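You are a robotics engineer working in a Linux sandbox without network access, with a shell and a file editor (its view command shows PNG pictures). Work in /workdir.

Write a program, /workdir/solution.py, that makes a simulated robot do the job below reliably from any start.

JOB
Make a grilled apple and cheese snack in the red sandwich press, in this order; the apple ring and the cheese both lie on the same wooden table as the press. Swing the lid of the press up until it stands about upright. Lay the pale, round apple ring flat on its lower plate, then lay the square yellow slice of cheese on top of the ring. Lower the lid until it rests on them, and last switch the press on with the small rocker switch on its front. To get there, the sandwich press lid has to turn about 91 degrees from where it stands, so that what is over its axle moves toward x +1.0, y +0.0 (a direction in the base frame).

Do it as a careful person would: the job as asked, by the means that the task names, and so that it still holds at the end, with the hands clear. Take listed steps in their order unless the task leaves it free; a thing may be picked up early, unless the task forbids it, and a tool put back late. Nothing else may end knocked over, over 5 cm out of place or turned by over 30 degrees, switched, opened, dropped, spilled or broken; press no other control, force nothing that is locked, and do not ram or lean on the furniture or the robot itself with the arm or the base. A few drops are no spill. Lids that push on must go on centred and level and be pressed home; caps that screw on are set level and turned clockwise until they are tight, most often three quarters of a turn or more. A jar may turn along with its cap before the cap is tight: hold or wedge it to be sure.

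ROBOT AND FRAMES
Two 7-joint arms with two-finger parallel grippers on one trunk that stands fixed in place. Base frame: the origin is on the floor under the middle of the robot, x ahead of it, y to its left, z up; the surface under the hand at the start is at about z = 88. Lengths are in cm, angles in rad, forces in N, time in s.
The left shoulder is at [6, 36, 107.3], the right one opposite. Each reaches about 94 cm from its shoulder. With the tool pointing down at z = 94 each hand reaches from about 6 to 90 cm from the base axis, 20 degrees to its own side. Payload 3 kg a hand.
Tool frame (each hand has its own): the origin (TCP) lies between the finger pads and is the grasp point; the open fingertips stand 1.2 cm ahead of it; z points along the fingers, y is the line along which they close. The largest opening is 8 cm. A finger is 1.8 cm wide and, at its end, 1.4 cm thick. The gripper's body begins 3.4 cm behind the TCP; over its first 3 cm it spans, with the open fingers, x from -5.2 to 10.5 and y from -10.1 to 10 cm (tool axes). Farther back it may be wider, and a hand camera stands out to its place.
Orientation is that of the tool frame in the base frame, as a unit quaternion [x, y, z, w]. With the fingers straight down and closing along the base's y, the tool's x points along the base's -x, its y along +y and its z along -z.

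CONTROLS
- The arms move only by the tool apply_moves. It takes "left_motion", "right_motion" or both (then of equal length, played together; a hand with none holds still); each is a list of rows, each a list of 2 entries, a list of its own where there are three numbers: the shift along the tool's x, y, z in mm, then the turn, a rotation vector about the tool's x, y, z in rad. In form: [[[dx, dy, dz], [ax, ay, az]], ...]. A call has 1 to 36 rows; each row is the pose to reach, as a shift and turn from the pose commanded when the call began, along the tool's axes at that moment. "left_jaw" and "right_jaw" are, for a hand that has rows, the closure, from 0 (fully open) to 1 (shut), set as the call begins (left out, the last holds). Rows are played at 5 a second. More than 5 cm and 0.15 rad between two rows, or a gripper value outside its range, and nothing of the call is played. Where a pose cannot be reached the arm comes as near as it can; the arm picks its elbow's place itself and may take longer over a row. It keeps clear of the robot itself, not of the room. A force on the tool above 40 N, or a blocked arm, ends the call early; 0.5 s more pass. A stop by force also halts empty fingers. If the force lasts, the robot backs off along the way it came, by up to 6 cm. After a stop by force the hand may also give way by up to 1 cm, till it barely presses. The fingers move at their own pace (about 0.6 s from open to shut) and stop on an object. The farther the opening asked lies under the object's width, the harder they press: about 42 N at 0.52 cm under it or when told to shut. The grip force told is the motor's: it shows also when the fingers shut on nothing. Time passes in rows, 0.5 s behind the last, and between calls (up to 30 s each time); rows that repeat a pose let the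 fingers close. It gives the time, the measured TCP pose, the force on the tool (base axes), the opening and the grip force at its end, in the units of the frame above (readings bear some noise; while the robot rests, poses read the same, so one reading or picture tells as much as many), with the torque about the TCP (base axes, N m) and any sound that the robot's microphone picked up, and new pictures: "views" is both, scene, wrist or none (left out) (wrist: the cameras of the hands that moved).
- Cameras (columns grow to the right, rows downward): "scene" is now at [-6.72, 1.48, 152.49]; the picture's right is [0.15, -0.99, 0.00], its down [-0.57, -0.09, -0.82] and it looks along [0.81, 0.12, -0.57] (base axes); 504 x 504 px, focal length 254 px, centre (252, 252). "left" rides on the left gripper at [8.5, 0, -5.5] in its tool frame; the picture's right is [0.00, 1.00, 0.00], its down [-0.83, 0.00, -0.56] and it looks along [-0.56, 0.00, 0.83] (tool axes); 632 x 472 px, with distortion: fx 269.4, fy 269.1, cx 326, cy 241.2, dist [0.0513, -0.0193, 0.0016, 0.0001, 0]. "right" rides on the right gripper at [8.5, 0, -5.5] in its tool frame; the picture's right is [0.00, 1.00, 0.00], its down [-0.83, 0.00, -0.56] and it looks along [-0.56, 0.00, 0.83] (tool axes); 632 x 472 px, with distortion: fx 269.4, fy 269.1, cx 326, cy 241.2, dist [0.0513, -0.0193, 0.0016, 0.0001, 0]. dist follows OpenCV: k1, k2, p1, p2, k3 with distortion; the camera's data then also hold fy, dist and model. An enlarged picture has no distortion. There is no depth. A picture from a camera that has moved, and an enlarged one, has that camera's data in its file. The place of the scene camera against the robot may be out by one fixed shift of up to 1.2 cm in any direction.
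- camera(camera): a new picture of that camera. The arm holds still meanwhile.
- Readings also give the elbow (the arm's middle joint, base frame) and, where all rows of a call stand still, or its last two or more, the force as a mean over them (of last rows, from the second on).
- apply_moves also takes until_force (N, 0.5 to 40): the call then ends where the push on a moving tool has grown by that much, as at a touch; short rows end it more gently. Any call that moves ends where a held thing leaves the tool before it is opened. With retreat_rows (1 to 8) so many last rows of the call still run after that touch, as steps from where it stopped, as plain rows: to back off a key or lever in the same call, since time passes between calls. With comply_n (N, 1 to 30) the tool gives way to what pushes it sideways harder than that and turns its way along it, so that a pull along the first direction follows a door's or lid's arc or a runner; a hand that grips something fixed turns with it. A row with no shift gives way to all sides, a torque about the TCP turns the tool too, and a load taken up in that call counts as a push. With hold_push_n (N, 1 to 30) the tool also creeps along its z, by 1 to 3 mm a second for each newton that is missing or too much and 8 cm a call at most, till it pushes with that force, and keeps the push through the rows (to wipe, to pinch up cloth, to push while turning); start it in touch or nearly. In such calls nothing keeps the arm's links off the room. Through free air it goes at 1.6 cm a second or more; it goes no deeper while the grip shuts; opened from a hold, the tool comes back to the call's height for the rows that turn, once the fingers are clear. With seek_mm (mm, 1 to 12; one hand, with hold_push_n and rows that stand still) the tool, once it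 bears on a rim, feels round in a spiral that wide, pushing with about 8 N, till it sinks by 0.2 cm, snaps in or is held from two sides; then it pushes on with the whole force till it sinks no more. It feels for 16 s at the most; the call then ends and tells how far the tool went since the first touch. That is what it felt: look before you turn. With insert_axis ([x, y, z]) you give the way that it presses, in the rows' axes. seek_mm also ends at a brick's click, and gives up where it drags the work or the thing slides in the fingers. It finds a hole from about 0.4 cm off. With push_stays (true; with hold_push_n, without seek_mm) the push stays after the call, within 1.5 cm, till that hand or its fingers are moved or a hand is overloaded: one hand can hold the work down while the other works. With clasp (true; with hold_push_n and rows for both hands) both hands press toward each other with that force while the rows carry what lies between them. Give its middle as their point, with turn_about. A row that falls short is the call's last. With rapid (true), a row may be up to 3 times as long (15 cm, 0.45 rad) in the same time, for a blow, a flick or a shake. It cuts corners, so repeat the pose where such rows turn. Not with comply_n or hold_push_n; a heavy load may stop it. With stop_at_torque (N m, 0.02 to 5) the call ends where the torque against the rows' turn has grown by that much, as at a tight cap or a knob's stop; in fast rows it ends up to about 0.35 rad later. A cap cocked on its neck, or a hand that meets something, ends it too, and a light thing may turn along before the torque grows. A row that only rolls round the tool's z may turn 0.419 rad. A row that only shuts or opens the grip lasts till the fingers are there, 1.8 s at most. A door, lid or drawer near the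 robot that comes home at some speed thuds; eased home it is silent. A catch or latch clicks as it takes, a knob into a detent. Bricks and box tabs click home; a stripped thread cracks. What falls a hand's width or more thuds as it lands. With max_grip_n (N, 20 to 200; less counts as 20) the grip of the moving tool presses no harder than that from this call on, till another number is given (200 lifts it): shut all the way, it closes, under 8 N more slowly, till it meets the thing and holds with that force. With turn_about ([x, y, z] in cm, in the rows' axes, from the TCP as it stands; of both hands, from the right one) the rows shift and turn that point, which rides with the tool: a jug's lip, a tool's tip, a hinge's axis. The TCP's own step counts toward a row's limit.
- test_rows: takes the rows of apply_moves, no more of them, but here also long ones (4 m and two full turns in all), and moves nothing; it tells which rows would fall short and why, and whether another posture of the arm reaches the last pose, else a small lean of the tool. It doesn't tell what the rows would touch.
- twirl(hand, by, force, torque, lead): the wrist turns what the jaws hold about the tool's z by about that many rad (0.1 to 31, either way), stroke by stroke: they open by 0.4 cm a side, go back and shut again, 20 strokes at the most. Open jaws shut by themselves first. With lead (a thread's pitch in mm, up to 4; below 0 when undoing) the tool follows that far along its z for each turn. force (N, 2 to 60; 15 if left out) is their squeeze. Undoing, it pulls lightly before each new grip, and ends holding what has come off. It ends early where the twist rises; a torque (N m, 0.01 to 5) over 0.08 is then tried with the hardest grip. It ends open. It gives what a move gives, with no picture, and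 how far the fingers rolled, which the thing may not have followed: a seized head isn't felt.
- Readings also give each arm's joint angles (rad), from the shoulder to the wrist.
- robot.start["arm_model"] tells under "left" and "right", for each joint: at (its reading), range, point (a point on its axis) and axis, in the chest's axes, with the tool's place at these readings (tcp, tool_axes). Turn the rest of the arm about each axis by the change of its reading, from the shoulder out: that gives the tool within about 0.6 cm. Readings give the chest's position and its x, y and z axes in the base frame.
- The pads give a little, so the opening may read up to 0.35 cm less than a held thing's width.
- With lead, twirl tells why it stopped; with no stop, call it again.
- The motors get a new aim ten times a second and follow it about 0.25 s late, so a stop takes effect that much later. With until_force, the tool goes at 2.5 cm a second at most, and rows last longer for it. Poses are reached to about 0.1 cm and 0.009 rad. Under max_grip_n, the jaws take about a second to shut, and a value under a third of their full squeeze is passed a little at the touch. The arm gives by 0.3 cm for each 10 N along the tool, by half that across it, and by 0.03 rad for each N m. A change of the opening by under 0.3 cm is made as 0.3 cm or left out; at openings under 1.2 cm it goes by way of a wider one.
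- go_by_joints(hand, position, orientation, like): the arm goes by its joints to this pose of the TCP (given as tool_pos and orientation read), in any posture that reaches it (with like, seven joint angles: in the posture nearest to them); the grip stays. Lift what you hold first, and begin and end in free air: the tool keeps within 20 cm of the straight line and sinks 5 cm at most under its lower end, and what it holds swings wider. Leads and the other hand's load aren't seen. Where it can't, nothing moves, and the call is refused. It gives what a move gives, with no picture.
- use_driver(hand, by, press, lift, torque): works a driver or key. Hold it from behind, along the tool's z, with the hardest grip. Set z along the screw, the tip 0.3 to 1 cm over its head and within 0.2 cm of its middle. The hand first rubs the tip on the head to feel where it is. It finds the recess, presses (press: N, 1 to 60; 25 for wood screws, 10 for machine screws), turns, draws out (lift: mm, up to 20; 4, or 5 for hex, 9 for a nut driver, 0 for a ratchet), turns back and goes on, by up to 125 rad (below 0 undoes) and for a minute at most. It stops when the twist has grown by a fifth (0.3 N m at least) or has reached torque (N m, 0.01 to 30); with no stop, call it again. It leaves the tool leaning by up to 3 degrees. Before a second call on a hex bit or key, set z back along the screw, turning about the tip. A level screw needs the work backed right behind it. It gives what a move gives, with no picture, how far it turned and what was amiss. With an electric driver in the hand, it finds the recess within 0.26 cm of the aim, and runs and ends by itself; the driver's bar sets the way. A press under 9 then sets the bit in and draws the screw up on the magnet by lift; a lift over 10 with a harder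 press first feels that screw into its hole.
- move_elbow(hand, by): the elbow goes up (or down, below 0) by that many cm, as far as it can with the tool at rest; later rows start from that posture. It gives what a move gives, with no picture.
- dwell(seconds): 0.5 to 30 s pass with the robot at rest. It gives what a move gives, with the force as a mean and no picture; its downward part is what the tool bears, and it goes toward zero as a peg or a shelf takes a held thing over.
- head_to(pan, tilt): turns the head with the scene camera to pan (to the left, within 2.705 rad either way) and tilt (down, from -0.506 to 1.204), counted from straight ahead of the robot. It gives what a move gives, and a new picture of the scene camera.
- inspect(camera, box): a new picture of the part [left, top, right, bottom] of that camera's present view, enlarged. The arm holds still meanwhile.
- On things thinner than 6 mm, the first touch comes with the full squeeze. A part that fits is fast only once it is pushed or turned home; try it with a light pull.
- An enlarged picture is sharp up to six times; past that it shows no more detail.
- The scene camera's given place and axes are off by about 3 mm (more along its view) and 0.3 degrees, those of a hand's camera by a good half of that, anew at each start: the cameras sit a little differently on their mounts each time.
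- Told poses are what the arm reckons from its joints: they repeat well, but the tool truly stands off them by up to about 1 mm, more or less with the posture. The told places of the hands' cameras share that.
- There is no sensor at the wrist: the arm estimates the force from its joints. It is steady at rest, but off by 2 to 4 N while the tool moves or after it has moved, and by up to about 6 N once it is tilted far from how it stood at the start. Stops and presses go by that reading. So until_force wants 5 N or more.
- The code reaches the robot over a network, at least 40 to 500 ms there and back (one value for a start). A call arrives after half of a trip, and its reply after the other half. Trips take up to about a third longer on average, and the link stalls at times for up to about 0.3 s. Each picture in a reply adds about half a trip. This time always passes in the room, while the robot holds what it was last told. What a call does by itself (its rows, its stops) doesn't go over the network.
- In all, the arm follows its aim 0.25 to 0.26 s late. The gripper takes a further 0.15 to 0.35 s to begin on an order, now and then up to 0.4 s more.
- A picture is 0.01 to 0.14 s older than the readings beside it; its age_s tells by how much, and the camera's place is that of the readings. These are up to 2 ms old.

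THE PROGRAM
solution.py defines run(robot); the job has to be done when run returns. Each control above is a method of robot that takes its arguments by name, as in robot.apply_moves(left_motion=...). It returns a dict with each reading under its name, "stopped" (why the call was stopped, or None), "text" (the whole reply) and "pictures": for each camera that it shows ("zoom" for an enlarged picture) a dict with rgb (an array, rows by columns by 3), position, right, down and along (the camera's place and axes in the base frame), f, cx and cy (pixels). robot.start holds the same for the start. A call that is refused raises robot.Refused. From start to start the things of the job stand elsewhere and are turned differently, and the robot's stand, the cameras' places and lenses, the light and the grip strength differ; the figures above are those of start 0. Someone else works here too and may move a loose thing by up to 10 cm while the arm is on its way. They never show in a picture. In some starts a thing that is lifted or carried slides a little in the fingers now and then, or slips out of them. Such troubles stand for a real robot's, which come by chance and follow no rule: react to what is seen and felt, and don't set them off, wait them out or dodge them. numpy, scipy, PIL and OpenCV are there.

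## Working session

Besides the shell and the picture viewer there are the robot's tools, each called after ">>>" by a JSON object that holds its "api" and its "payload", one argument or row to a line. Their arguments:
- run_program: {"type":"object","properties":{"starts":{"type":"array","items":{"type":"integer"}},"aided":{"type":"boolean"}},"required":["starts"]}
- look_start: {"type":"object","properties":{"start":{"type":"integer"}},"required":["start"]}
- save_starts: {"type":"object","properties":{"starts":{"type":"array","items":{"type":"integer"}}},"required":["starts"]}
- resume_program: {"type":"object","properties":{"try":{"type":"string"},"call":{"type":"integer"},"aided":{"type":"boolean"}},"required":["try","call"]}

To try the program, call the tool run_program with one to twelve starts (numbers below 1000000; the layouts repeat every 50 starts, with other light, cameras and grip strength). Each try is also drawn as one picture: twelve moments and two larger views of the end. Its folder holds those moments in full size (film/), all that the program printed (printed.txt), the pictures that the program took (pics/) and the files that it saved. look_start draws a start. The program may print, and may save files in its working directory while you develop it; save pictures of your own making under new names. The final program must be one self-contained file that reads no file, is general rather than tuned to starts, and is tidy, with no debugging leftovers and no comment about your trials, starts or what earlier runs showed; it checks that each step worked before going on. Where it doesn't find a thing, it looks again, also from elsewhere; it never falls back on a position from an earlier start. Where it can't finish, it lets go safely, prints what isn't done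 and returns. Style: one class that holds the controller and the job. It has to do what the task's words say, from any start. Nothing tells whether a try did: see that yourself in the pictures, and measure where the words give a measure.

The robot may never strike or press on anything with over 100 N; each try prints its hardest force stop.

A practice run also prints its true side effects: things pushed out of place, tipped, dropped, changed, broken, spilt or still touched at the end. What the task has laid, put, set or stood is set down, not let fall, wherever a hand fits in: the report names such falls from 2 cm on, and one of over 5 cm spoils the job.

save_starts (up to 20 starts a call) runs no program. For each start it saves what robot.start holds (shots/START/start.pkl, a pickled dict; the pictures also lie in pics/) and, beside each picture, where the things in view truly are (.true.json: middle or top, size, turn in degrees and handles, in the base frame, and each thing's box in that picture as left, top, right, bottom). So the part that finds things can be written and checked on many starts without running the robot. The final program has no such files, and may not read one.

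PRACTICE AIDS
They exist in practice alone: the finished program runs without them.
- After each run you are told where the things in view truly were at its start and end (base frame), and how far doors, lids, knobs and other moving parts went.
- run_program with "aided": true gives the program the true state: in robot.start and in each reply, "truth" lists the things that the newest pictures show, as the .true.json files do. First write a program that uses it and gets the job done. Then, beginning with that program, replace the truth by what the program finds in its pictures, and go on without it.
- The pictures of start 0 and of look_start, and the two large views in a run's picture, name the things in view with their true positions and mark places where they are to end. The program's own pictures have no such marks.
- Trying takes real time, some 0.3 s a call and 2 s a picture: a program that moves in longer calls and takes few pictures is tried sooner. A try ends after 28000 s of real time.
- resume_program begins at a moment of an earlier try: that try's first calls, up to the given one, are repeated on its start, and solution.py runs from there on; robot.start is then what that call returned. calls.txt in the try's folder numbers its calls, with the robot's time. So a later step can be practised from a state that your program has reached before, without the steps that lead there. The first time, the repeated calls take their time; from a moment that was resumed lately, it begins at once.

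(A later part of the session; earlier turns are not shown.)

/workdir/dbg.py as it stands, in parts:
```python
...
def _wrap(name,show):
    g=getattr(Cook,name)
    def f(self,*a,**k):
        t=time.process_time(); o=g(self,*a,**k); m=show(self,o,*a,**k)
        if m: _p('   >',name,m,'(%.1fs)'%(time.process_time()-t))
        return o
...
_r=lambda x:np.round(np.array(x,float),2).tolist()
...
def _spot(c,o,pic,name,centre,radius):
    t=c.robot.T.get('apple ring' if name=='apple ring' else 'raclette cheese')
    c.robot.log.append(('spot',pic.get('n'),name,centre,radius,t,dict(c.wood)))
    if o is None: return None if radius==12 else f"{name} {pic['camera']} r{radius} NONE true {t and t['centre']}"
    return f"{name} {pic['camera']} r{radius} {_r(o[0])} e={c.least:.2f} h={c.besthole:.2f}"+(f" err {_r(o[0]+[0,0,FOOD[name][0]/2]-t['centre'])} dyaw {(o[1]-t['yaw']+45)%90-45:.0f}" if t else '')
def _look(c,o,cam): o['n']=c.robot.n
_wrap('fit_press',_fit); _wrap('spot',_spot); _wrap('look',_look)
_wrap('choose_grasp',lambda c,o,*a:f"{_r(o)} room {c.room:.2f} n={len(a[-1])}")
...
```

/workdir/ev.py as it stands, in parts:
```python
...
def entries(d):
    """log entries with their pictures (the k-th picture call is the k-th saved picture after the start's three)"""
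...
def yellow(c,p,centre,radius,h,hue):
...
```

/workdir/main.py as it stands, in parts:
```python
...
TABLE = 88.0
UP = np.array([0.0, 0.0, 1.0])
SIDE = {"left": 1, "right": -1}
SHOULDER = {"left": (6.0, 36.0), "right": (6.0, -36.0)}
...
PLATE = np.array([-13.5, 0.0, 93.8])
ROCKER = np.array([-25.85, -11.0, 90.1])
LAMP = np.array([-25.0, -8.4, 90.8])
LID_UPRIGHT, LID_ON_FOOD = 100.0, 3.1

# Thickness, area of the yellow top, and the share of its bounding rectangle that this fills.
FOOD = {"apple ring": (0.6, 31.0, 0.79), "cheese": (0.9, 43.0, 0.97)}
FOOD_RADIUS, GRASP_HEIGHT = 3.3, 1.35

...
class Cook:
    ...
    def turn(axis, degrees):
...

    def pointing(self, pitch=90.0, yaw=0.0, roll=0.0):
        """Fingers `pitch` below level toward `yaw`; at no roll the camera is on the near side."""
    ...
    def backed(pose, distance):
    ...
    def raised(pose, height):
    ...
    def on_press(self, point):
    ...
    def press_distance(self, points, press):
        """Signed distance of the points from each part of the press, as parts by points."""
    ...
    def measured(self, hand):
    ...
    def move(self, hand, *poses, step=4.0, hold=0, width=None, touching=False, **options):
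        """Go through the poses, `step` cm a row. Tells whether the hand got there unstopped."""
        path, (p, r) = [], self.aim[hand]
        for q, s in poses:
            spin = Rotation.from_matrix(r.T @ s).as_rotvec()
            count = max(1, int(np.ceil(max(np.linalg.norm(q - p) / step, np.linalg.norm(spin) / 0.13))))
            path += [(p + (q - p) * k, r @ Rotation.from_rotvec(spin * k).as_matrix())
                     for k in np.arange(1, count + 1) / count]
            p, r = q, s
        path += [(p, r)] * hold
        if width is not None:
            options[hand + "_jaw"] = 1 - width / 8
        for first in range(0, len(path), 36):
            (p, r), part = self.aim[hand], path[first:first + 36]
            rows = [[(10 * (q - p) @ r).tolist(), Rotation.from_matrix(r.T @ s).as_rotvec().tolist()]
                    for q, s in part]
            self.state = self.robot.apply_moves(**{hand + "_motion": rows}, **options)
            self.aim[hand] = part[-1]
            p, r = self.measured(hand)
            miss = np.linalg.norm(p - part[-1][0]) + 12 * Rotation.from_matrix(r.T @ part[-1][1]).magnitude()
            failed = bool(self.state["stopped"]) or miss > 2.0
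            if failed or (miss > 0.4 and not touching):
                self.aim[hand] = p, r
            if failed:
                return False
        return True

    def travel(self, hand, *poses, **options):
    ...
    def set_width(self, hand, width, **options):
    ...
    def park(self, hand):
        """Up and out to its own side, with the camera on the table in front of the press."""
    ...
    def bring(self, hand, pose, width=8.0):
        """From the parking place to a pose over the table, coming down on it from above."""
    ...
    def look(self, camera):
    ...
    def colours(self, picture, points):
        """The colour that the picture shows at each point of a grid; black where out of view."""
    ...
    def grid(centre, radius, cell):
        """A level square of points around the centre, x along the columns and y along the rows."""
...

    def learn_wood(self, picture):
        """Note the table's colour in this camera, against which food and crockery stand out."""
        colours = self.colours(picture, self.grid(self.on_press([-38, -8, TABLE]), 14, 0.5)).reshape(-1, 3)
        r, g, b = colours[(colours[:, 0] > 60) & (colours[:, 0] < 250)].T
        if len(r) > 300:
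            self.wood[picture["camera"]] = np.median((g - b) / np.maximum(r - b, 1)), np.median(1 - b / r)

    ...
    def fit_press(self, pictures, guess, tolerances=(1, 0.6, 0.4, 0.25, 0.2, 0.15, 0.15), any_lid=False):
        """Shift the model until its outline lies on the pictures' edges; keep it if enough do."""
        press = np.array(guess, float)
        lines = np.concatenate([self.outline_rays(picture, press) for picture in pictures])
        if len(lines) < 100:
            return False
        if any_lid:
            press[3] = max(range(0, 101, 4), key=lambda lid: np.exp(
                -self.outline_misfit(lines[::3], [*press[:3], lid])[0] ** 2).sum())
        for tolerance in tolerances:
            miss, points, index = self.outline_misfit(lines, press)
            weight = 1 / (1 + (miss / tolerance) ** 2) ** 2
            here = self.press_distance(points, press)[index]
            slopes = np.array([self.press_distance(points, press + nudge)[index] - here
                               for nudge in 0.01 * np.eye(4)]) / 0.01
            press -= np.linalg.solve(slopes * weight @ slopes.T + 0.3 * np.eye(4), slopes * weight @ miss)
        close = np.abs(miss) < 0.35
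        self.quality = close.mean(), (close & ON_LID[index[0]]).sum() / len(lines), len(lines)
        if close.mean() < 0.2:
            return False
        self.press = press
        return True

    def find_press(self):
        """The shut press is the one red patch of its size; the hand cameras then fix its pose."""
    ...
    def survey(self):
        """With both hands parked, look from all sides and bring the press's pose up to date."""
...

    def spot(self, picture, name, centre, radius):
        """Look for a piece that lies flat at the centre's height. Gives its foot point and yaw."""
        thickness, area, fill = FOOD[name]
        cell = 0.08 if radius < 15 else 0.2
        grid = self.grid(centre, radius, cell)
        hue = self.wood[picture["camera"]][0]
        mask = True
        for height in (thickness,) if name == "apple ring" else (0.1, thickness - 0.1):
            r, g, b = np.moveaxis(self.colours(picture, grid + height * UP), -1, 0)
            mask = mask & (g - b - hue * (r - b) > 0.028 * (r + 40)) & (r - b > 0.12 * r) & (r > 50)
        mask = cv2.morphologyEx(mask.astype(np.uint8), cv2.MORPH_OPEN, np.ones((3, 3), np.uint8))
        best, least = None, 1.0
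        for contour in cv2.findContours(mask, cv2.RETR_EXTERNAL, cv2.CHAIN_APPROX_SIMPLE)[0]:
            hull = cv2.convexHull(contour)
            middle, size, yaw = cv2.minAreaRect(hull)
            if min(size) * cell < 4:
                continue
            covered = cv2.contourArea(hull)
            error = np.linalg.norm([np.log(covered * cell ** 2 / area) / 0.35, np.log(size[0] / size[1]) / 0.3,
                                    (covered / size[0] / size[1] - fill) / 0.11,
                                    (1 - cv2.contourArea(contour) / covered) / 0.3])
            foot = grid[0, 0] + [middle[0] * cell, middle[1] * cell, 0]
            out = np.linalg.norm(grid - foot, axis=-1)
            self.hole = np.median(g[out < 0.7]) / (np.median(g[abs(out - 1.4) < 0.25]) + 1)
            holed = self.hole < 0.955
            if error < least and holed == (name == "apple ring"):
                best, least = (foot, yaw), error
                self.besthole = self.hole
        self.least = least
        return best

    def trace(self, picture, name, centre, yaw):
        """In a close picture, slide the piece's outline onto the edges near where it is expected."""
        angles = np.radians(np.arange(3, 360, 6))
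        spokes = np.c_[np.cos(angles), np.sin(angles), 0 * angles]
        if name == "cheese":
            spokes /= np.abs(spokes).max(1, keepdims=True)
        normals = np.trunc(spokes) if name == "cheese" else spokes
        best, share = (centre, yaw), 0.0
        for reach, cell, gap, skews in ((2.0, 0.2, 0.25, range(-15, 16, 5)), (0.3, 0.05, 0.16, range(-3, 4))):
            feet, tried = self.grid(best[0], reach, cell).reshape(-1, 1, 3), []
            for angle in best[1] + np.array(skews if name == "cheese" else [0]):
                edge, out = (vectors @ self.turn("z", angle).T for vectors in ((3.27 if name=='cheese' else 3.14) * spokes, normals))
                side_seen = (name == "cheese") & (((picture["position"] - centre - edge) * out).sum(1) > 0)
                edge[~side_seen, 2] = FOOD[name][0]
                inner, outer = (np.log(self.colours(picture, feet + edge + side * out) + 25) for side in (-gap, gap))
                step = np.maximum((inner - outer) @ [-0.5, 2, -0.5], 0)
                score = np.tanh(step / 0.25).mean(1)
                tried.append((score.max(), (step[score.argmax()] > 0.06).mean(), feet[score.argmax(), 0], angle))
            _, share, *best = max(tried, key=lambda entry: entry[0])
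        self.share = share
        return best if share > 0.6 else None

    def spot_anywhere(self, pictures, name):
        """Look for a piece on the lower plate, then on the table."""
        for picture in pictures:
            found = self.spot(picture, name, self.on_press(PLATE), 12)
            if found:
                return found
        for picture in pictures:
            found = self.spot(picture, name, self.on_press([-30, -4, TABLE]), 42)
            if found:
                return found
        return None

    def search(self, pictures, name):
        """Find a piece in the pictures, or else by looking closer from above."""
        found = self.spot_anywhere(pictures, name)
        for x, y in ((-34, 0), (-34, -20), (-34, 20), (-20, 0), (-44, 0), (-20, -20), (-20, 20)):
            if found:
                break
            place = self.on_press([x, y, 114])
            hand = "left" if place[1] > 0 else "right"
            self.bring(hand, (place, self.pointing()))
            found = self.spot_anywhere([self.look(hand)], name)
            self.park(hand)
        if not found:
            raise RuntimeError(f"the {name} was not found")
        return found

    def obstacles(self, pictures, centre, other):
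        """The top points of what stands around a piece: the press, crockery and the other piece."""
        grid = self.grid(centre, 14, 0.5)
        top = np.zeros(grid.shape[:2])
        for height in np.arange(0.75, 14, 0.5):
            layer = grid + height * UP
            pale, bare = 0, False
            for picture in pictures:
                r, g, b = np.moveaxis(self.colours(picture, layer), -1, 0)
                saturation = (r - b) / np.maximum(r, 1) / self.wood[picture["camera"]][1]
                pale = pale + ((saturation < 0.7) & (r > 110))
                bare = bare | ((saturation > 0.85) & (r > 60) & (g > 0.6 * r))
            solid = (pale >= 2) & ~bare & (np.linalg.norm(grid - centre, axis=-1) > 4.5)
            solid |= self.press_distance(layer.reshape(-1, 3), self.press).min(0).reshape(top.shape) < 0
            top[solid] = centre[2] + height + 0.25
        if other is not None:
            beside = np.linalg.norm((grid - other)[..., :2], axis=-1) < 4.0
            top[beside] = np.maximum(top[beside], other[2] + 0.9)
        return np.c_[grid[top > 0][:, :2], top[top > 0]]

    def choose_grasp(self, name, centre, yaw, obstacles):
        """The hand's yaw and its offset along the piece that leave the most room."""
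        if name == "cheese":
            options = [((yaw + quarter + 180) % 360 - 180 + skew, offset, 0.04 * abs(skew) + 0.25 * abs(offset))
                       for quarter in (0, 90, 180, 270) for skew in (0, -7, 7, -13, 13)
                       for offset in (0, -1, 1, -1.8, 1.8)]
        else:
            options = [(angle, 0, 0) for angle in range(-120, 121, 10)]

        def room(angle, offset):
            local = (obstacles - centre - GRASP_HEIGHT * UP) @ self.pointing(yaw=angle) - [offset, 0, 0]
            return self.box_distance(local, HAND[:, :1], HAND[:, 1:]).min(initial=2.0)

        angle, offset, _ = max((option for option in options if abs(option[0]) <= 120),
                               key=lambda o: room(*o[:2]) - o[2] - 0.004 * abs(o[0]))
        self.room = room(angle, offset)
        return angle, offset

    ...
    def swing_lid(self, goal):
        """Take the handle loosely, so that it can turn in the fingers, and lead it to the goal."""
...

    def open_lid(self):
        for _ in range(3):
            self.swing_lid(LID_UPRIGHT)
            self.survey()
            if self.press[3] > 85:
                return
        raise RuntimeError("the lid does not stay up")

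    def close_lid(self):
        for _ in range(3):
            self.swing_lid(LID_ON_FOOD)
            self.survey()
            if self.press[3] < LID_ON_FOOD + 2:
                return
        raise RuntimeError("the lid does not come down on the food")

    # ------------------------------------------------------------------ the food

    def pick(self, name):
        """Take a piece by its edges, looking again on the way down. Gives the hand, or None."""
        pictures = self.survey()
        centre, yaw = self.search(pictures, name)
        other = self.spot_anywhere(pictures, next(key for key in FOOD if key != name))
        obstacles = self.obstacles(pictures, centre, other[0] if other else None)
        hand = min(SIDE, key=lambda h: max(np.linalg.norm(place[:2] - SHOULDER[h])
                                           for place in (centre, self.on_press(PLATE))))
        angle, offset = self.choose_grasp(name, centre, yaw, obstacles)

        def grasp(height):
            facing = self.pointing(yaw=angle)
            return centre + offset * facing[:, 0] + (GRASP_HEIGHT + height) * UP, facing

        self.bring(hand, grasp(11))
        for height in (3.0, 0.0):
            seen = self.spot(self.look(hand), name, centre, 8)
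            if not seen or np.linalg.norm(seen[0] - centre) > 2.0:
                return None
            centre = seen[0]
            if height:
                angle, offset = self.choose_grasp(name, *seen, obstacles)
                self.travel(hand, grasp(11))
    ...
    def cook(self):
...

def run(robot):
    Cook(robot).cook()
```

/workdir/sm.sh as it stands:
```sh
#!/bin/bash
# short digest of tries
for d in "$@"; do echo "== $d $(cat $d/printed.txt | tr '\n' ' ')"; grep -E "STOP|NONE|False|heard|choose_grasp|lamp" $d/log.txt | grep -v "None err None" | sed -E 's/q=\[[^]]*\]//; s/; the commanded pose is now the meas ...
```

View /workdir/v/a.png

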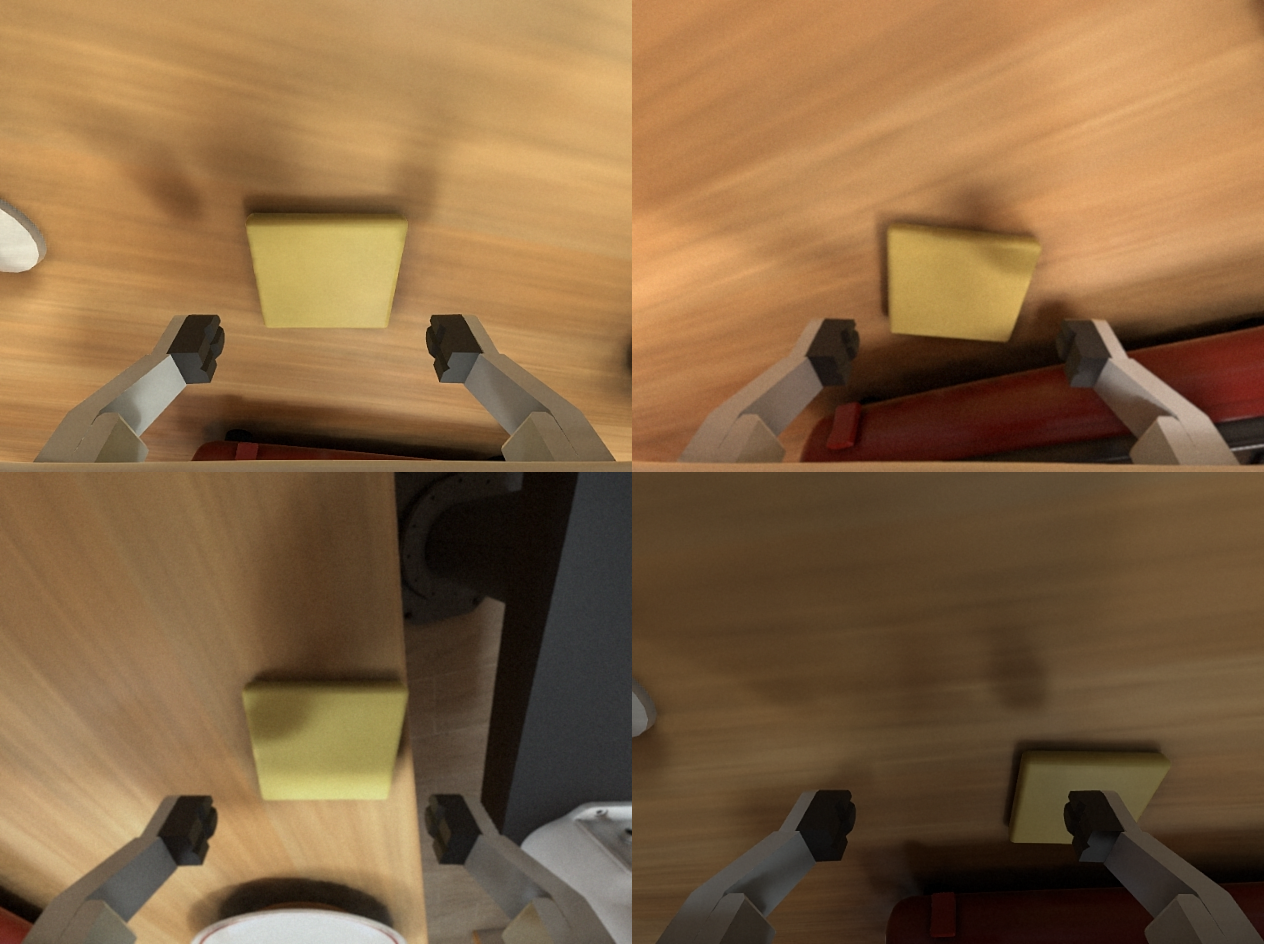

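```bash
cd /workdir && python - <<'E'
s=open('main.py').read()
a=s.index("    def trace(self"); b=s.index("    def spot_anywhere")
s=s[:a]+'''    def trace(self, picture, name, centre, yaw):
        """In a close picture, slide the piece's outline onto the edges near where it is expected."""
        thickness, radius, square = FOOD[name]
        angles = np.radians(np.arange(3, 360, 6))
        spokes = normals = np.c_[np.cos(angles), np.sin(angles), 0 * angles]
        if square:
            spokes = spokes / np.abs(spokes).max(1, keepdims=True)
            normals = np.trunc(spokes)
        best = centre, yaw
        for reach, cell, gap, skews in ((2.0, 0.2, 0.25, range(-15, 16, 5)), (0.3, 0.05, 0.16, range(-3, 4))):
            feet, tried = self.grid(best[0], reach, cell).reshape(-1, 1, 3), []
            for angle in best[1] + np.array(skews if square else [0]):
                rim, out = (vectors @ self.turn("z", angle).T for vectors in (radius * spokes, normals))
                inner, outer = (rim + side * out + thickness * UP for side in (-gap, gap))
                outer[square & (((picture["position"] - centre - rim) * out).sum(1) > 0), 2] = 0
                inner, outer = (np.log(self.colours(picture, feet + edge) + 25) for edge in (inner, outer))
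                step = np.maximum((inner - outer) @ [-0.5, 2, -0.5], 0)
                score = np.tanh(step / 0.25).mean(1)
                tried.append((score.max(), (step[score.argmax()] > 0.1).mean(), feet[score.argmax(), 0], angle))
            _, share, *best = max(tried, key=lambda entry: entry[0])
        self.share = share
        return best if share > 0.7 else None

'''+s[b:]
s=s.replace('''# Thickness, area of the yellow top, and the share of its bounding rectangle that this fills.
FOOD = {"apple ring": (0.6, 31.0, 0.79), "cheese": (0.9, 43.0, 0.97)}
FOOD_RADIUS, GRASP_HEIGHT = 3.3, 1.35''','''# Thickness, half the width of the yellow top, is square.
FOOD = {"apple ring": (0.6, 3.14, False), "cheese": (0.9, 3.28, True)}
GRASP_HEIGHT = 1.35''')
s=s.replace('''        thickness, area, fill = FOOD[name]
''','''        thickness, half, square = FOOD[name]
        fill = 0.98 if square else 0.79
        area = fill * (2 * half) ** 2
''')
open('main.py','w').write(s)
E
python t12.py | grep -E "start|che"; cat > t14.py <<'E'
from ev import *
c=cook()
def tool(p):
    ax=np.array([p['right'],p['down'],p['along']],float)
    C=np.array([[0,1,0],[-.83,0,-.56],[-.56,0,.83]]); C/=np.linalg.norm(C,axis=1,keepdims=True)
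    r=ax.T@C; return np.array(p['position'])-r@[8.5,0,-5.5],r
def bias(pic):
    p,r=tool(pic)
    y,z=np.meshgrid(np.linspace(-6.4,6.4,321),np.arange(-1.6,1.6,.04))
    grey=np.log(c.colours(pic,p+np.stack([0*y,y,z],-1)@r.T).sum(-1)+30)
    e=np.tanh(np.gradient(grey,axis=1)/.05)*(abs(y)>3.2)
    sh=np.arange(-40,41); m=np.array([-(e*np.roll(e[:,::-1],s,1)).sum() for s in sh])
    return sh[m.argmax()]*.02,r,m.max()/np.sum(e*e)
for d in sorted(glob.glob('runs/009_*')+glob.glob('runs/010_*')):
    log,get=entries(d); s=d[9:]
    for e in log:
        if e[0]=='spot' and e[4]==8:
            p=get(e[1]); t=np.array(e[5]['centre']); t[2]=e[3][2]
            o=c.trace(p,e[2],t,e[5]['yaw']); b,r,q=bias(p)
            if o: s+=f"\n  {p['camera']} {e[2][:3]} err_tool {((o[0]-t)@r)[:2].round(2)} bias {b:.2f} q {q:.2f}"
    print(s)
E
python t14.py
```

```text
start0
   che h=18 share 0.93 err [-0.09  0.01] dyaw 0 | other 0.38 shifted 0.27  0.12s
   che h=10 share 0.93 err [-0.19 -0.  ] dyaw -0 | other 0.43 shifted 0.43  0.12s
   che h=18 share 0.98 err [-0.17  0.08] dyaw -1 | other 0.40 shifted 0.53  0.11s
start1
   che h=18 share 0.97 err [-0.02  0.08] dyaw -1 | other 0.37 shifted 0.38  0.12s
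   che h=10 share 0.38 NONE off 7.1 | other 0.27 shifted 0.50  0.12s
   che h=18 share 0.98 err [-0.02  0.13] dyaw -1 | other 0.33 shifted 0.38  0.12s
   che h=10 share 0.98 err [-0.05  0.13] dyaw -1 | other 0.43 shifted 0.40  0.12s
   che h=16 share 1.00 err [-0.11  0.06] dyaw -1 | other 0.37 shifted 0.52  0.12s
start11
   che h=18 share 0.98 err [0.01 0.06] dyaw -1 | other 0.35 shifted 0.27  0.11s
   che h=10 share 1.00 err [ 0.1  -0.02] dyaw -0 | other 0.37 shifted 0.38  0.10s
   che h=16 share 1.00 err [-0.03  0.09] dyaw -1 | other 0.38 shifted 0.58  0.10s
start20
   che h=18 share 0.93 err [-0.14 -0.07] dyaw -1 | other 0.35 shifted 0.30  0.10s
   che h=10 share 0.25 NONE off 7.9 | other 0.15 shifted 0.47  0.11s
   che h=18 share 0.97 err [-0.17 -0.11] dyaw -0 | other 0.33 shifted 0.20  0.12s
   che h=10 share 0.95 err [-0.22 -0.01] dyaw -1 | other 0.45 shifted 0.28  0.10s
   che h=16 share 1.00 err [-0.17 -0.17] dyaw -1 | other 0.37 shifted 0.53  0.10s
start21
   che h=18 share 0.97 err [0.21 0.01] dyaw -0 | other 0.42 shifted 0.35  0.10s
   che h=10 share 0.98 err [0.25 0.06] dyaw -0 | other 0.38 shifted 0.50  0.10s
   che h=16 share 1.00 err [ 0.19 -0.35] dyaw -0 | other 0.40 shifted 0.48  0.10s
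start4
   che h=18 share 0.98 err [-0.01  0.04] dyaw -0 | other 0.30 shifted 0.27  0.11s
   che h=10 share 0.97 err [-0.01  0.02] dyaw -1 | other 0.33 shifted 0.27  0.10s
   che h=16 share 1.00 err [-0.13  0.06] dyaw -2 | other 0.37 shifted 0.55  0.09s
start9
   che h=18 share 0.97 err [ 0.44 -0.06] dyaw 0 | other 0.38 shifted 0.23  0.10s
   che h=10 share 0.97 err [ 0.46 -0.05] dyaw 1 | other 0.37 shifted 0.40  0.10s
   che h=16 share 1.00 err [0.43 0.04] dyaw -1 | other 0.40 shifted 0.58  0.11s
start0
  left app err_tool [0.05 0.05] bias -0.04 q 0.16
  left app err_tool [0.1  0.05] bias -0.02 q 0.50
  left app err_tool [ 0.05 -0.  ] bias -0.02 q 0.42
  left che err_tool [0.1  0.02] bias -0.02 q 0.48
  left che err_tool [0.2  0.04] bias -0.04 q 0.56
  left che err_tool [0.15 0.05] bias -0.02 q 0.44
start1
  left app err_tool [0.04 0.02] bias 0.06 q 0.60
  left app err_tool [-0.05  0.09] bias 0.06 q 0.46
  left app err_tool [0.11 0.01] bias 0.06 q 0.58
  left app err_tool [-0.03  0.04] bias 0.06 q 0.40
  left app err_tool [0.08 0.06] bias 0.06 q 0.33
  left app err_tool [-0.06  0.08] bias 0.06 q 0.40
  left app err_tool [0.  0.1] bias 0.06 q 0.36
  left che err_tool [0.06 0.09] bias 0.08 q 0.45
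  left che err_tool [-0.09  0.11] bias 0.06 q 0.52
  left che err_tool [0.07 0.14] bias 0.08 q 0.30
  left che err_tool [0.07 0.14] bias 0.06 q 0.63
  left che err_tool [0.1  0.05] bias 0.06 q 0.45
start11
  left app err_tool [0.07 0.02] bias -0.06 q 0.25
  left app err_tool [-0.11  0.01] bias -0.06 q 0.60
  left app err_tool [ 0.04 -0.02] bias -0.06 q 0.25
  left app err_tool [-0.11  0.01] bias -0.06 q 0.63
  left app err_tool [-0.11 -0.01] bias -0.06 q 0.38
  left app err_tool [-0.29  0.  ] bias -0.06 q 0.72
  left app err_tool [-0.05  0.1 ] bias -0.06 q 0.53
  left che err_tool [0.02 0.04] bias -0.06 q 0.20
  left che err_tool [-0.09  0.05] bias -0.06 q 0.35
  left che err_tool [0.05 0.1 ] bias -0.06 q 0.51
start20
  left app err_tool [ 0.1  -0.17] bias -0.10 q 0.54
  left app err_tool [ 0.1  -0.17] bias -0.10 q 0.69
  left app err_tool [ 0.1 -0.2] bias -0.08 q 0.37
  left che err_tool [ 0.06 -0.17] bias -0.64 q 0.17
  left che err_tool [0.12 0.16] bias -0.10 q 0.48
  left che err_tool [ 0.12 -0.19] bias -0.66 q 0.15
  left che err_tool [ 0.21 -0.13] bias -0.10 q 0.26
  left che err_tool [ 0.15 -0.2 ] bias -0.10 q 0.38
start21
  right app err_tool [-0.18 -0.39] bias -0.18 q 0.39
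  right app err_tool [-0.35 -0.32] bias -0.18 q 0.40
  right app err_tool [-0.2  -0.35] bias -0.18 q 0.36
  right che err_tool [-0.04 -0.19] bias -0.20 q 0.43
  right che err_tool [-0.1  -0.23] bias -0.20 q 0.42
  right che err_tool [-0.2  -0.35] bias -0.18 q 0.31
start4
  right app err_tool [ 0.08 -0.06] bias 0.12 q 0.23
  right app err_tool [0.13 0.15] bias 0.12 q 0.43
  right app err_tool [-0.   0.1] bias 0.12 q 0.46
  right che err_tool [ 0.04 -0.03] bias 0.14 q 0.33
  right che err_tool [0.07 0.01] bias 0.12 q 0.41
  right che err_tool [0.15 0.05] bias 0.12 q 0.40
start9
  right app err_tool [-0.34 -0.09] bias 0.00 q 0.19
  right app err_tool [-0.32 -0.16] bias 0.00 q 0.48
  right app err_tool [-0.5  0.1] bias 0.00 q 0.47
  right che err_tool [-0.42  0.16] bias 0.00 q 0.30
  right che err_tool [-0.44  0.12] bias 0.02 q 0.41
  right che err_tool [-0.45  0.05] bias 0.00 q 0.47
```

```bash
cd /workdir && python - <<'E'
s=open('main.py').read()
def rep(a,b):
    global s
    assert s.count(a)==1,(s.count(a),a); s=s.replace(a,b)
rep("if failed or (miss > 0.4 and not touching):","if failed or not touching:")
rep('''    def learn_wood(self''','''    def yellow(self, picture, colours):
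        r, g, b = np.moveaxis(colours, -1, 0)
        hue = self.wood[picture["camera"]][0]
        return (g - b - hue * (r - b) > 0.028 * (r + 40)) & (r - b > 0.12 * r) & (r > 50)

    def learn_wood(self''')
a=s.index("    def spot(self"); b=s.index("    def trace(self")
s=s[:a]+'''    def spot(self, picture, name, centre, radius):
        """Look for a yellow patch of a piece's shape at the centre's height. Gives its foot and yaw."""
        thickness, half, square = FOOD[name]
        cell, fill = 0.15, 0.98 if square else 0.79
        grid = self.grid(centre, radius, cell)
        top = self.colours(picture, grid + thickness * UP)
        mask = self.yellow(picture, top)
        if square:
            mask &= self.yellow(picture, self.colours(picture, grid + 0.2 * UP))
        mask = cv2.morphologyEx(mask.astype(np.uint8), cv2.MORPH_OPEN, np.ones((4, 4), np.uint8), anchor=(2, 2))
        best, least = None, 1.0
        for contour in cv2.findContours(mask, cv2.RETR_EXTERNAL, cv2.CHAIN_APPROX_SIMPLE)[0]:
            hull = cv2.convexHull(contour)
            middle, size, yaw = cv2.minAreaRect(hull)
            if min(size) * cell < 4:
                continue
            covered = cv2.contourArea(hull)
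            error = np.linalg.norm([np.log(covered / fill * (cell / half / 2) ** 2) / 0.35,
                                    np.log(size[0] / size[1]) / 0.3, (covered / size[0] / size[1] - fill) / 0.11,
                                    (1 - cv2.contourArea(contour) / covered) / 0.3])
            foot = grid[0, 0] + [middle[0] * cell, middle[1] * cell, 0]
            out = np.linalg.norm(grid - foot, axis=-1)
            holed = np.median(top[out < 0.7, 1]) < 0.955 * np.median(top[abs(out - 1.4) < 0.25, 1])
            if error < least and holed != square:
                best, least = (foot, yaw), error
        self.least = least
        return best

'''.replace("np.ones((4, 4), np.uint8), anchor=(2, 2))","np.ones((3, 3), np.uint8))")+s[b:]
a=s.index("    def spot_anywhere"); b=s.index("    def search")
s=s[:a]+'''    def spot_anywhere(self, pictures, name):
        """Look for a piece on the lower plate, or on the ring that lies there, then on the table."""
        places = [(self.on_press(PLATE), 12), (self.on_press([-30, -4, TABLE]), 42)]
        if name == "cheese" and self.stack is not None:
            places.insert(0, (self.stack, 9))
        for centre, radius in places:
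            for picture in pictures:
                found = self.spot(picture, name, centre, radius)
                if found:
                    return found
        return None

'''+s[b:]
a=s.index("    def obstacles"); b=s.index("    def choose_grasp")
s=s[:a]+'''    def obstacles(self, pictures, centre, other):
        """The top points of what stands around a piece: the press, crockery and the other piece."""
        grid = self.grid(centre, 16, 0.5)
        top, footing = np.zeros(grid.shape[:2]), None
        for height in np.arange(0.75, 14, 0.5):
            layer = grid + height * UP
            pale, bare = 0, False
            for picture in pictures:
                colours = self.colours(picture, layer)
                r, g, b = np.moveaxis(colours, -1, 0)
                saturation = (r - b) / np.maximum(r, 1) / self.wood[picture["camera"]][1]
                pale = pale + ((saturation < 0.7) & (r > 110))
                bare = bare | ((saturation > 0.85) & (r > 60) & (g > 0.6 * r)) | self.yellow(picture, colours)
            solid = (pale >= 2) & ~bare & (np.linalg.norm(grid - centre, axis=-1) > 4.5)
            if footing is None:
                footing = cv2.dilate(solid.astype(np.uint8), np.ones((11, 11), np.uint8)) > 0
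            press = self.press_distance(layer.reshape(-1, 3), self.press).min(0).reshape(top.shape) < 0
            top[solid & footing | press] = centre[2] + height + 0.25
        if other:
            beside = np.linalg.norm((grid - other[0])[..., :2], axis=-1) < 4.0
            top[beside] = np.maximum(top[beside], other[0][2] + 0.9)
        return np.c_[grid[top > 0][:, :2], top[top > 0]]

'''+s[b:]
rep(".min(initial=2.0)",".min(initial=1.5)")
rep("0.04 * abs(skew) + 0.25 * abs(offset)","0.06 * abs(skew) + 0.35 * abs(offset)")
a=s.index("    def open_lid"); b=s.index("def run(robot)")
s=s[:a]+'''    def open_lid(self):
        self.swing_lid(LID_UPRIGHT)
        self.survey()
        return self.press[3] > 85

    def close_lid(self):
        self.swing_lid(LID_ON_FOOD)
        self.survey()
        return self.press[3] < LID_ON_FOOD + 2

    # ------------------------------------------------------------------ the food

    def holding(self, hand):
        return self.set_width(hand, 0.0, max_grip_n=20) > 4.8

    def pick(self, hand, name, pictures, centre, yaw):
        """Take a piece by its edges, looking again on the way down. Gives its foot in the tool frame."""
        other = self.spot_anywhere(pictures, next(key for key in FOOD if key != name))
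        angle, offset = self.choose_grasp(name, centre, yaw, self.obstacles(pictures, centre, other))

        def grasp(height):
            facing = self.pointing(yaw=angle)
            return centre + offset * facing[:, 0] + (GRASP_HEIGHT + height) * UP, facing

        self.bring(hand, grasp(11))
        for height in (3.0, 0.0):
            picture = self.look(hand)
            seen = self.trace(picture, name, centre, yaw)
            if not seen:
                return None
            centre, yaw = seen
            if height:
                obstacles = self.obstacles(pictures + [picture], centre, other)
                angle, offset = self.choose_grasp(name, centre, yaw, obstacles)
                self.travel(hand, grasp(11))
            if not self.move(hand, grasp(max(height, 1.5)), grasp(height), step=1, hold=2, until_force=8):
                return None
        p, r = self.measured(hand)
        if self.holding(hand):
            return (centre - p) @ r
        self.set_width(hand, 8.0)
        return None

    def put(self, hand, name, foot, goal):
        """Carry the held piece over the goal and set it down there, or else on what is under it."""
        facing = self.pointing(yaw=self.press[2])
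        place = goal - facing @ foot + 0.05 * UP, facing
        over = self.raised(place, 2.0)
        for _ in range(3):
            p, r = self.aim[hand]
            arrived = self.move(hand, (np.array([*p[:2], over[0][2]]), r), over, step=2, hold=2)
            held = self.holding(hand)
            if arrived or not held:
                break
        if held:
            p, r = self.aim[hand]
            self.trace(self.look(hand), name, p + r @ foot, self.press[2])
            below = place if arrived else (np.array([*p[:2], TABLE + foot[2]]), r)
            if not self.move(hand, below, step=0.4, hold=2, until_force=6):
                self.move(hand, below, step=0.2, hold=2, until_force=6)
        self.set_width(hand, 8.0)
        self.travel(hand, self.raised(self.aim[hand], 9), step=2, hold=2)

    def lay(self, name, pictures, goal, tolerance):
        """Move a piece to the goal. Gives where it is then seen to lie, if that is near enough."""
        centre, yaw = self.search(pictures, name)
        hand = min(SIDE, key=lambda h: max(np.linalg.norm(place[:2] - SHOULDER[h]) for place in (centre, goal)))
        foot = self.pick(hand, name, pictures, centre, yaw)
        if foot is None:
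            return None
        self.put(hand, name, foot, goal)
        seen = self.trace(self.look(hand), name, goal, self.press[2])
        return seen[0] if seen and np.linalg.norm(seen[0] - goal) < tolerance else None

    def lay_ring(self):
        pictures = self.survey()
        foot = self.lay("apple ring", pictures, self.on_press(PLATE), 1.8)
        self.stack = None if foot is None else foot + FOOD["apple ring"][0] * UP
        return foot is not None

    def lay_cheese(self):
        pictures = self.survey()
        ring = self.spot_anywhere(pictures, "apple ring")
        if self.stack is None or (ring and np.linalg.norm((ring[0] - self.stack)[:2]) > 1.5):
            self.lay_ring()
            return False
        if self.lay("cheese", pictures, self.stack, 1.2) is None:
            return False
        self.survey()
        return True

    # ---------------------------------------------------------------- the switch

    def lamp_lit(self, hand):
        self.bring(hand, (self.on_press([-40, LAMP[1], 102]), self.pointing(yaw=self.press[2])))
        picture = self.look(hand)
        self.fit_press([picture], self.press)
        y, z = np.meshgrid(np.arange(-2, 2.01, 0.1), np.arange(-0.5, 0.51, 0.1))
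        white = self.colours(picture, self.on_press(LAMP + np.stack([0 * y, y, z], -1))).min(-1)
        self.glow = white[:, 12:29].max(), np.median(white, axis=1).max()
        return white[:, 12:29].max() > np.median(white, axis=1).max() + 55

    def switch_on(self):
        """With one fingertip, from under the handle, press the rocker's lower half till it clicks."""
        def tip(ahead):
            return (self.on_press(ROCKER + [ahead - 1.13, -4.36, 1.45]),
                    self.pointing(32, self.press[2] - 8, 160))

        self.bring("left", self.backed(tip(-1), 10))
        self.fit_press([self.look("left")], self.press)
        if self.move("left", self.backed(tip(-1), 10), tip(-1), step=1, hold=1, until_force=8):
            for depth in np.arange(0.2, 1.5, 0.15):
                pushed = self.move("left", tip(depth), step=0.3, hold=1, touching=True)
                force = np.linalg.norm(self.state["left_contact_force"])
                if not pushed or force > 30 or "click" in self.state["text"]:
                    break
        self.travel("left", tip(-1), self.backed(tip(-1), 10), step=1.5)
        return self.lamp_lit("left")

    # ------------------------------------------------------------------- the job

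    def get_ready(self):
        self.find_press()
        for hand in SIDE:
            self.park(hand)
        self.survey()
        return True

    def persist(self, step, attempts):
        """Repeat a step until it has seen that it worked."""
        for _ in range(attempts):
            try:
                if step():
                    return True
            except (RuntimeError, self.robot.Refused) as trouble:
                print(f"Trouble: {trouble}.")
                self.withdraw()
        return False

    def withdraw(self):
        try:
            if self.busy:
                self.park(self.busy)
        except (RuntimeError, self.robot.Refused) as trouble:
            print(f"Could not draw back: {trouble}.")

    def cook(self):
        steps = [("find the press", self.get_ready, 2), ("open the lid", self.open_lid, 4),
                 ("lay the apple ring on the plate", self.lay_ring, 8),
                 ("lay the cheese on the ring", self.lay_cheese, 8),
                 ("lower the lid", self.close_lid, 4), ("switch the press on", self.switch_on, 3)]
        while steps and self.persist(*steps[0][1:]):
            steps.pop(0)
        self.withdraw()
        print(f"Not done: {'; '.join(step[0] for step in steps)}." if steps
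              else "The snack is in the press and the press is on.")


'''+s[b:]
open('main.py','w').write(s)

d=open('dbg.py').read()
d=d.replace('''    if o is None: return None if radius==12 else''','''    if o is None: return None if radius<=12 else''').replace(" h={c.besthole:.2f}","")
d=d.replace("def _look(",'''def _trace(c,o,pic,name,centre,yaw):
    t=c.robot.T.get('apple ring' if name=='apple ring' else 'raclette cheese')
    c.robot.log.append(('trace',pic.get('n'),name,centre,yaw,t))
    s=f"{name} {pic['camera']} share {c.share:.2f} "+(f"{_r(o[0])} moved {_r((o[0]-centre)[:2])} yaw {o[1]:.0f}" if o else f"NONE at {_r(centre)}")
    if t: s+=f" err {_r((o[0] if o else centre)+[0,0,FOOD[name][0]/2]-t['centre'])} tyaw {t['yaw']}"
    return s
def _look(''').replace("_wrap('look',_look)","_wrap('look',_look); _wrap('trace',_trace)")
open('dbg.py','w').write(d)
t=open('t10.py').read().replace("c.besthole","c.least"); open('t10.py','w').write(t)
E
python t10.py; cat main.py dbg.py > solution.py
```

```text
 0 [-0.17 -0.   -0.06  0.53] q[0.31 0.22] 1.1s |  0.2/0.50 0.2/0.52 1.0/0.24 |  0.1/0.25 0.2/0.30 0.8/0.51
 1 [-0.11 -0.06 -0.29  0.48] q[0.36 0.26] 0.7s |  --    0.2/0.33 0.5/0.12 |  0.1/0.26 0.2/0.41 0.7/0.52
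 2 [-0.05 -0.06 -0.2   0.06] q[0.36 0.27] 0.5s |  0.1/0.42 0.2/0.46 0.6/0.40 |  0.3/0.41 0.2/0.38 0.6/0.55
 3 [ 0.13 -0.09 -0.15  0.37] q[0.41 0.31] 0.6s |  --    --    0.3/0.21 |  --    --    0.1/0.73
 4 [-0.    0.1  -0.04 -0.44] q[0.4  0.29] 0.5s |  --    --    1.4/0.28 |  0.2/0.43 0.1/0.38 2.0/0.73
 5 [0.1  0.04 0.01 0.02] q[0.36 0.3 ] 0.5s |  --    --    0.6/0.17 |  0.2/0.28 0.1/0.28 0.7/0.65
 6 [ 0.3  -0.12  0.04  1.09] q[0.27 0.16] 1.1s |  0.7/0.33 0.0/0.39 0.5/0.25 |  --    0.2/0.53 0.8/0.92
 7 [ 0.   -0.19 -0.19 -0.31] q[0.29 0.2 ] 0.6s |  0.1/0.49 0.4/0.46 1.2/0.26 |  0.1/0.39 0.3/0.37 1.2/0.70
 8 [-0.05  0.23 -0.03 -0.3 ] q[0.34 0.28] 0.6s |  0.4/0.31 0.1/0.21 1.1/0.58 |  0.3/0.25 --    0.6/0.52
 9 [ 0.05  0.   -0.19  0.17] q[0.21 0.17] 0.6s |  0.3/0.33 0.6/0.40 1.3/0.14 |  --    --    1.5/0.72
10 [-0.08 -0.15 -0.07  0.55] q[0.34 0.25] 1.2s |  0.3/0.34 0.1/0.33 0.8/0.42 |  0.2/0.64 0.1/0.66 1.1/0.77
11 [-0.24  0.13 -0.    0.4 ] q[0.33 0.25] 0.5s |  0.2/0.39 0.3/0.67 0.7/0.34 |  0.2/0.68 --    1.0/0.84
12 [-0.31  0.05 -0.16 -0.07] q[0.37 0.26] 1.1s |  0.3/0.26 0.4/0.24 0.4/0.41 |  0.3/0.41 0.4/0.40 0.6/0.60
13 [-0.17 -0.1  -0.25  0.54] q[0.32 0.25] 0.6s |  0.2/0.25 0.1/0.32 0.8/0.20 |  0.2/0.55 0.1/0.52 1.1/0.66
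14 [ 0.21 -0.25 -0.07  0.68] q[0.32 0.23] 1.1s |  0.5/0.39 0.3/0.39 0.5/0.27 |  0.5/0.45 0.3/0.33 0.5/0.49
15 [ 0.2  -0.03 -0.16  0.1 ] q[0.39 0.27] 0.6s |  0.1/0.35 --    0.5/0.12 |  0.1/0.68 --    0.8/0.75
16 [ 0.02 -0.07 -0.12  0.2 ] q[0.33 0.25] 0.5s |  0.1/0.37 0.2/0.26 --    |  0.1/0.50 0.1/0.53 1.3/0.89
17 [-0.06 -0.06 -0.3   0.14] q[0.3  0.21] 0.6s |  0.2/0.50 0.2/0.53 1.2/0.44 |  0.3/0.45 0.1/0.42 0.9/0.71
18 [ 0.01 -0.11 -0.05  0.38] q[0.3  0.23] 0.6s |  0.3/0.39 0.4/0.25 1.2/0.33 |  0.1/0.43 0.2/0.43 1.1/0.54
19 [ 0.13  0.17 -0.05 -0.22] q[0.37 0.3 ] 0.6s |  0.2/0.38 0.2/0.40 0.5/0.38 |  0.3/0.42 0.2/0.45 0.6/0.73
20 [-0.32 -0.38  0.06  0.45] q[0.35 0.27] 0.5s |  0.7/0.22 0.5/0.43 1.2/0.30 |  0.5/0.36 0.4/0.26 0.8/0.54
21 [ 0.14  0.08  0.12 -0.58] q[0.31 0.24] 0.7s |  0.2/0.25 0.5/0.21 1.2/0.49 |  0.3/0.70 0.5/0.42 1.0/0.83
22 [ 0.09  0.08 -0.13 -0.61] q[0.34 0.24] 0.5s |  0.2/0.30 0.1/0.39 --    |  0.4/0.33 0.2/0.38 1.2/0.74
23 [-0.42 -0.14 -0.41 -0.53] q[0.27 0.19] 0.6s |  0.3/0.33 0.3/0.39 0.8/0.15 |  0.3/0.70 0.4/0.79 0.8/0.63
24 [ 0.13  0.02 -0.26  0.16] q[0.33 0.25] 1.1s |  --    --    0.4/0.41 |  --    0.3/0.67 0.3/0.71
25 [ 0.11  0.09 -0.06  0.36] q[0.34 0.26] 0.8s |  0.1/0.34 0.3/0.33 0.8/0.32 |  0.2/0.35 0.3/0.37 0.8/0.43
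26 [-0.15  0.07 -0.01  0.62] q[0.35 0.28] 1.1s |  0.2/0.33 0.2/0.38 0.7/0.28 |  --    --    0.8/0.49
27 [ 0.11  0.23 -0.02  0.02] q[0.35 0.27] 0.7s |  --    0.5/0.33 0.8/0.30 |  0.3/0.42 0.4/0.43 0.8/0.67
28 [ 0.11  0.16 -0.02 -0.1 ] q[0.3  0.21] 0.7s |  0.2/0.39 0.1/0.39 1.0/0.26 |  0.3/0.27 0.1/0.46 0.9/0.59
29 [ 0.25 -0.02 -0.08 -0.75] q[0.35 0.25] 2.0s |  0.3/0.43 0.1/0.27 0.8/0.39 |  0.3/0.28 0.1/0.40 0.6/0.40
30 [-0.1  -0.27 -0.03  0.95] q[0.4  0.31] 0.6s |  0.4/0.46 0.1/0.39 0.8/0.24 |  0.3/0.45 --    0.8/0.54
31 [-0.17 -0.1  -0.11  0.58] q[0.33 0.22] 0.6s |  0.2/0.41 0.2/0.26 1.1/0.43 |  0.6/0.28 0.3/0.69 0.8/0.72
32 [ 0.02 -0.24 -0.01  1.3 ] q[0.33 0.24] 0.6s |  0.7/0.55 0.2/0.67 0.9/0.33 |  0.6/0.45 0.3/0.34 0.9/0.49
33 [ 0.08  0.08 -0.21  0.3 ] q[0.31 0.24] 1.5s |  --    0.1/0.26 0.2/0.33 |  0.3/0.49 0.2/0.39 0.4/0.76
34 [ 0.12 -0.07 -0.16  0.11] q[0.34 0.25] 1.1s |  0.0/0.26 0.2/0.48 1.0/0.27 |  0.1/0.52 0.2/0.31 0.7/0.62
```

```bash
cd /workdir && python - <<'E'
s=open('main.py').read()
def rep(a,b):
    global s
    assert s.count(a)==1,(s.count(a),a); s=s.replace(a,b)
rep("((2.0, 0.2, 0.25,","((3.0, 0.2, 0.25,")
rep('''            if not seen:
                return None
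            centre, yaw = seen''','''            if not seen or np.linalg.norm(seen[0] - centre) > 1 + height:
                return None
            centre, yaw = seen''')
rep("if close.mean() < 0.2:","if close.mean() < 0.17:")
open('main.py','w').write(s)
E
cat main.py dbg.py > solution.py; python -c "import solution"; sed -i 's/heard|choose_grasp|lamp/heard|lamp/' sm.sh
```

```text
(no output)
```

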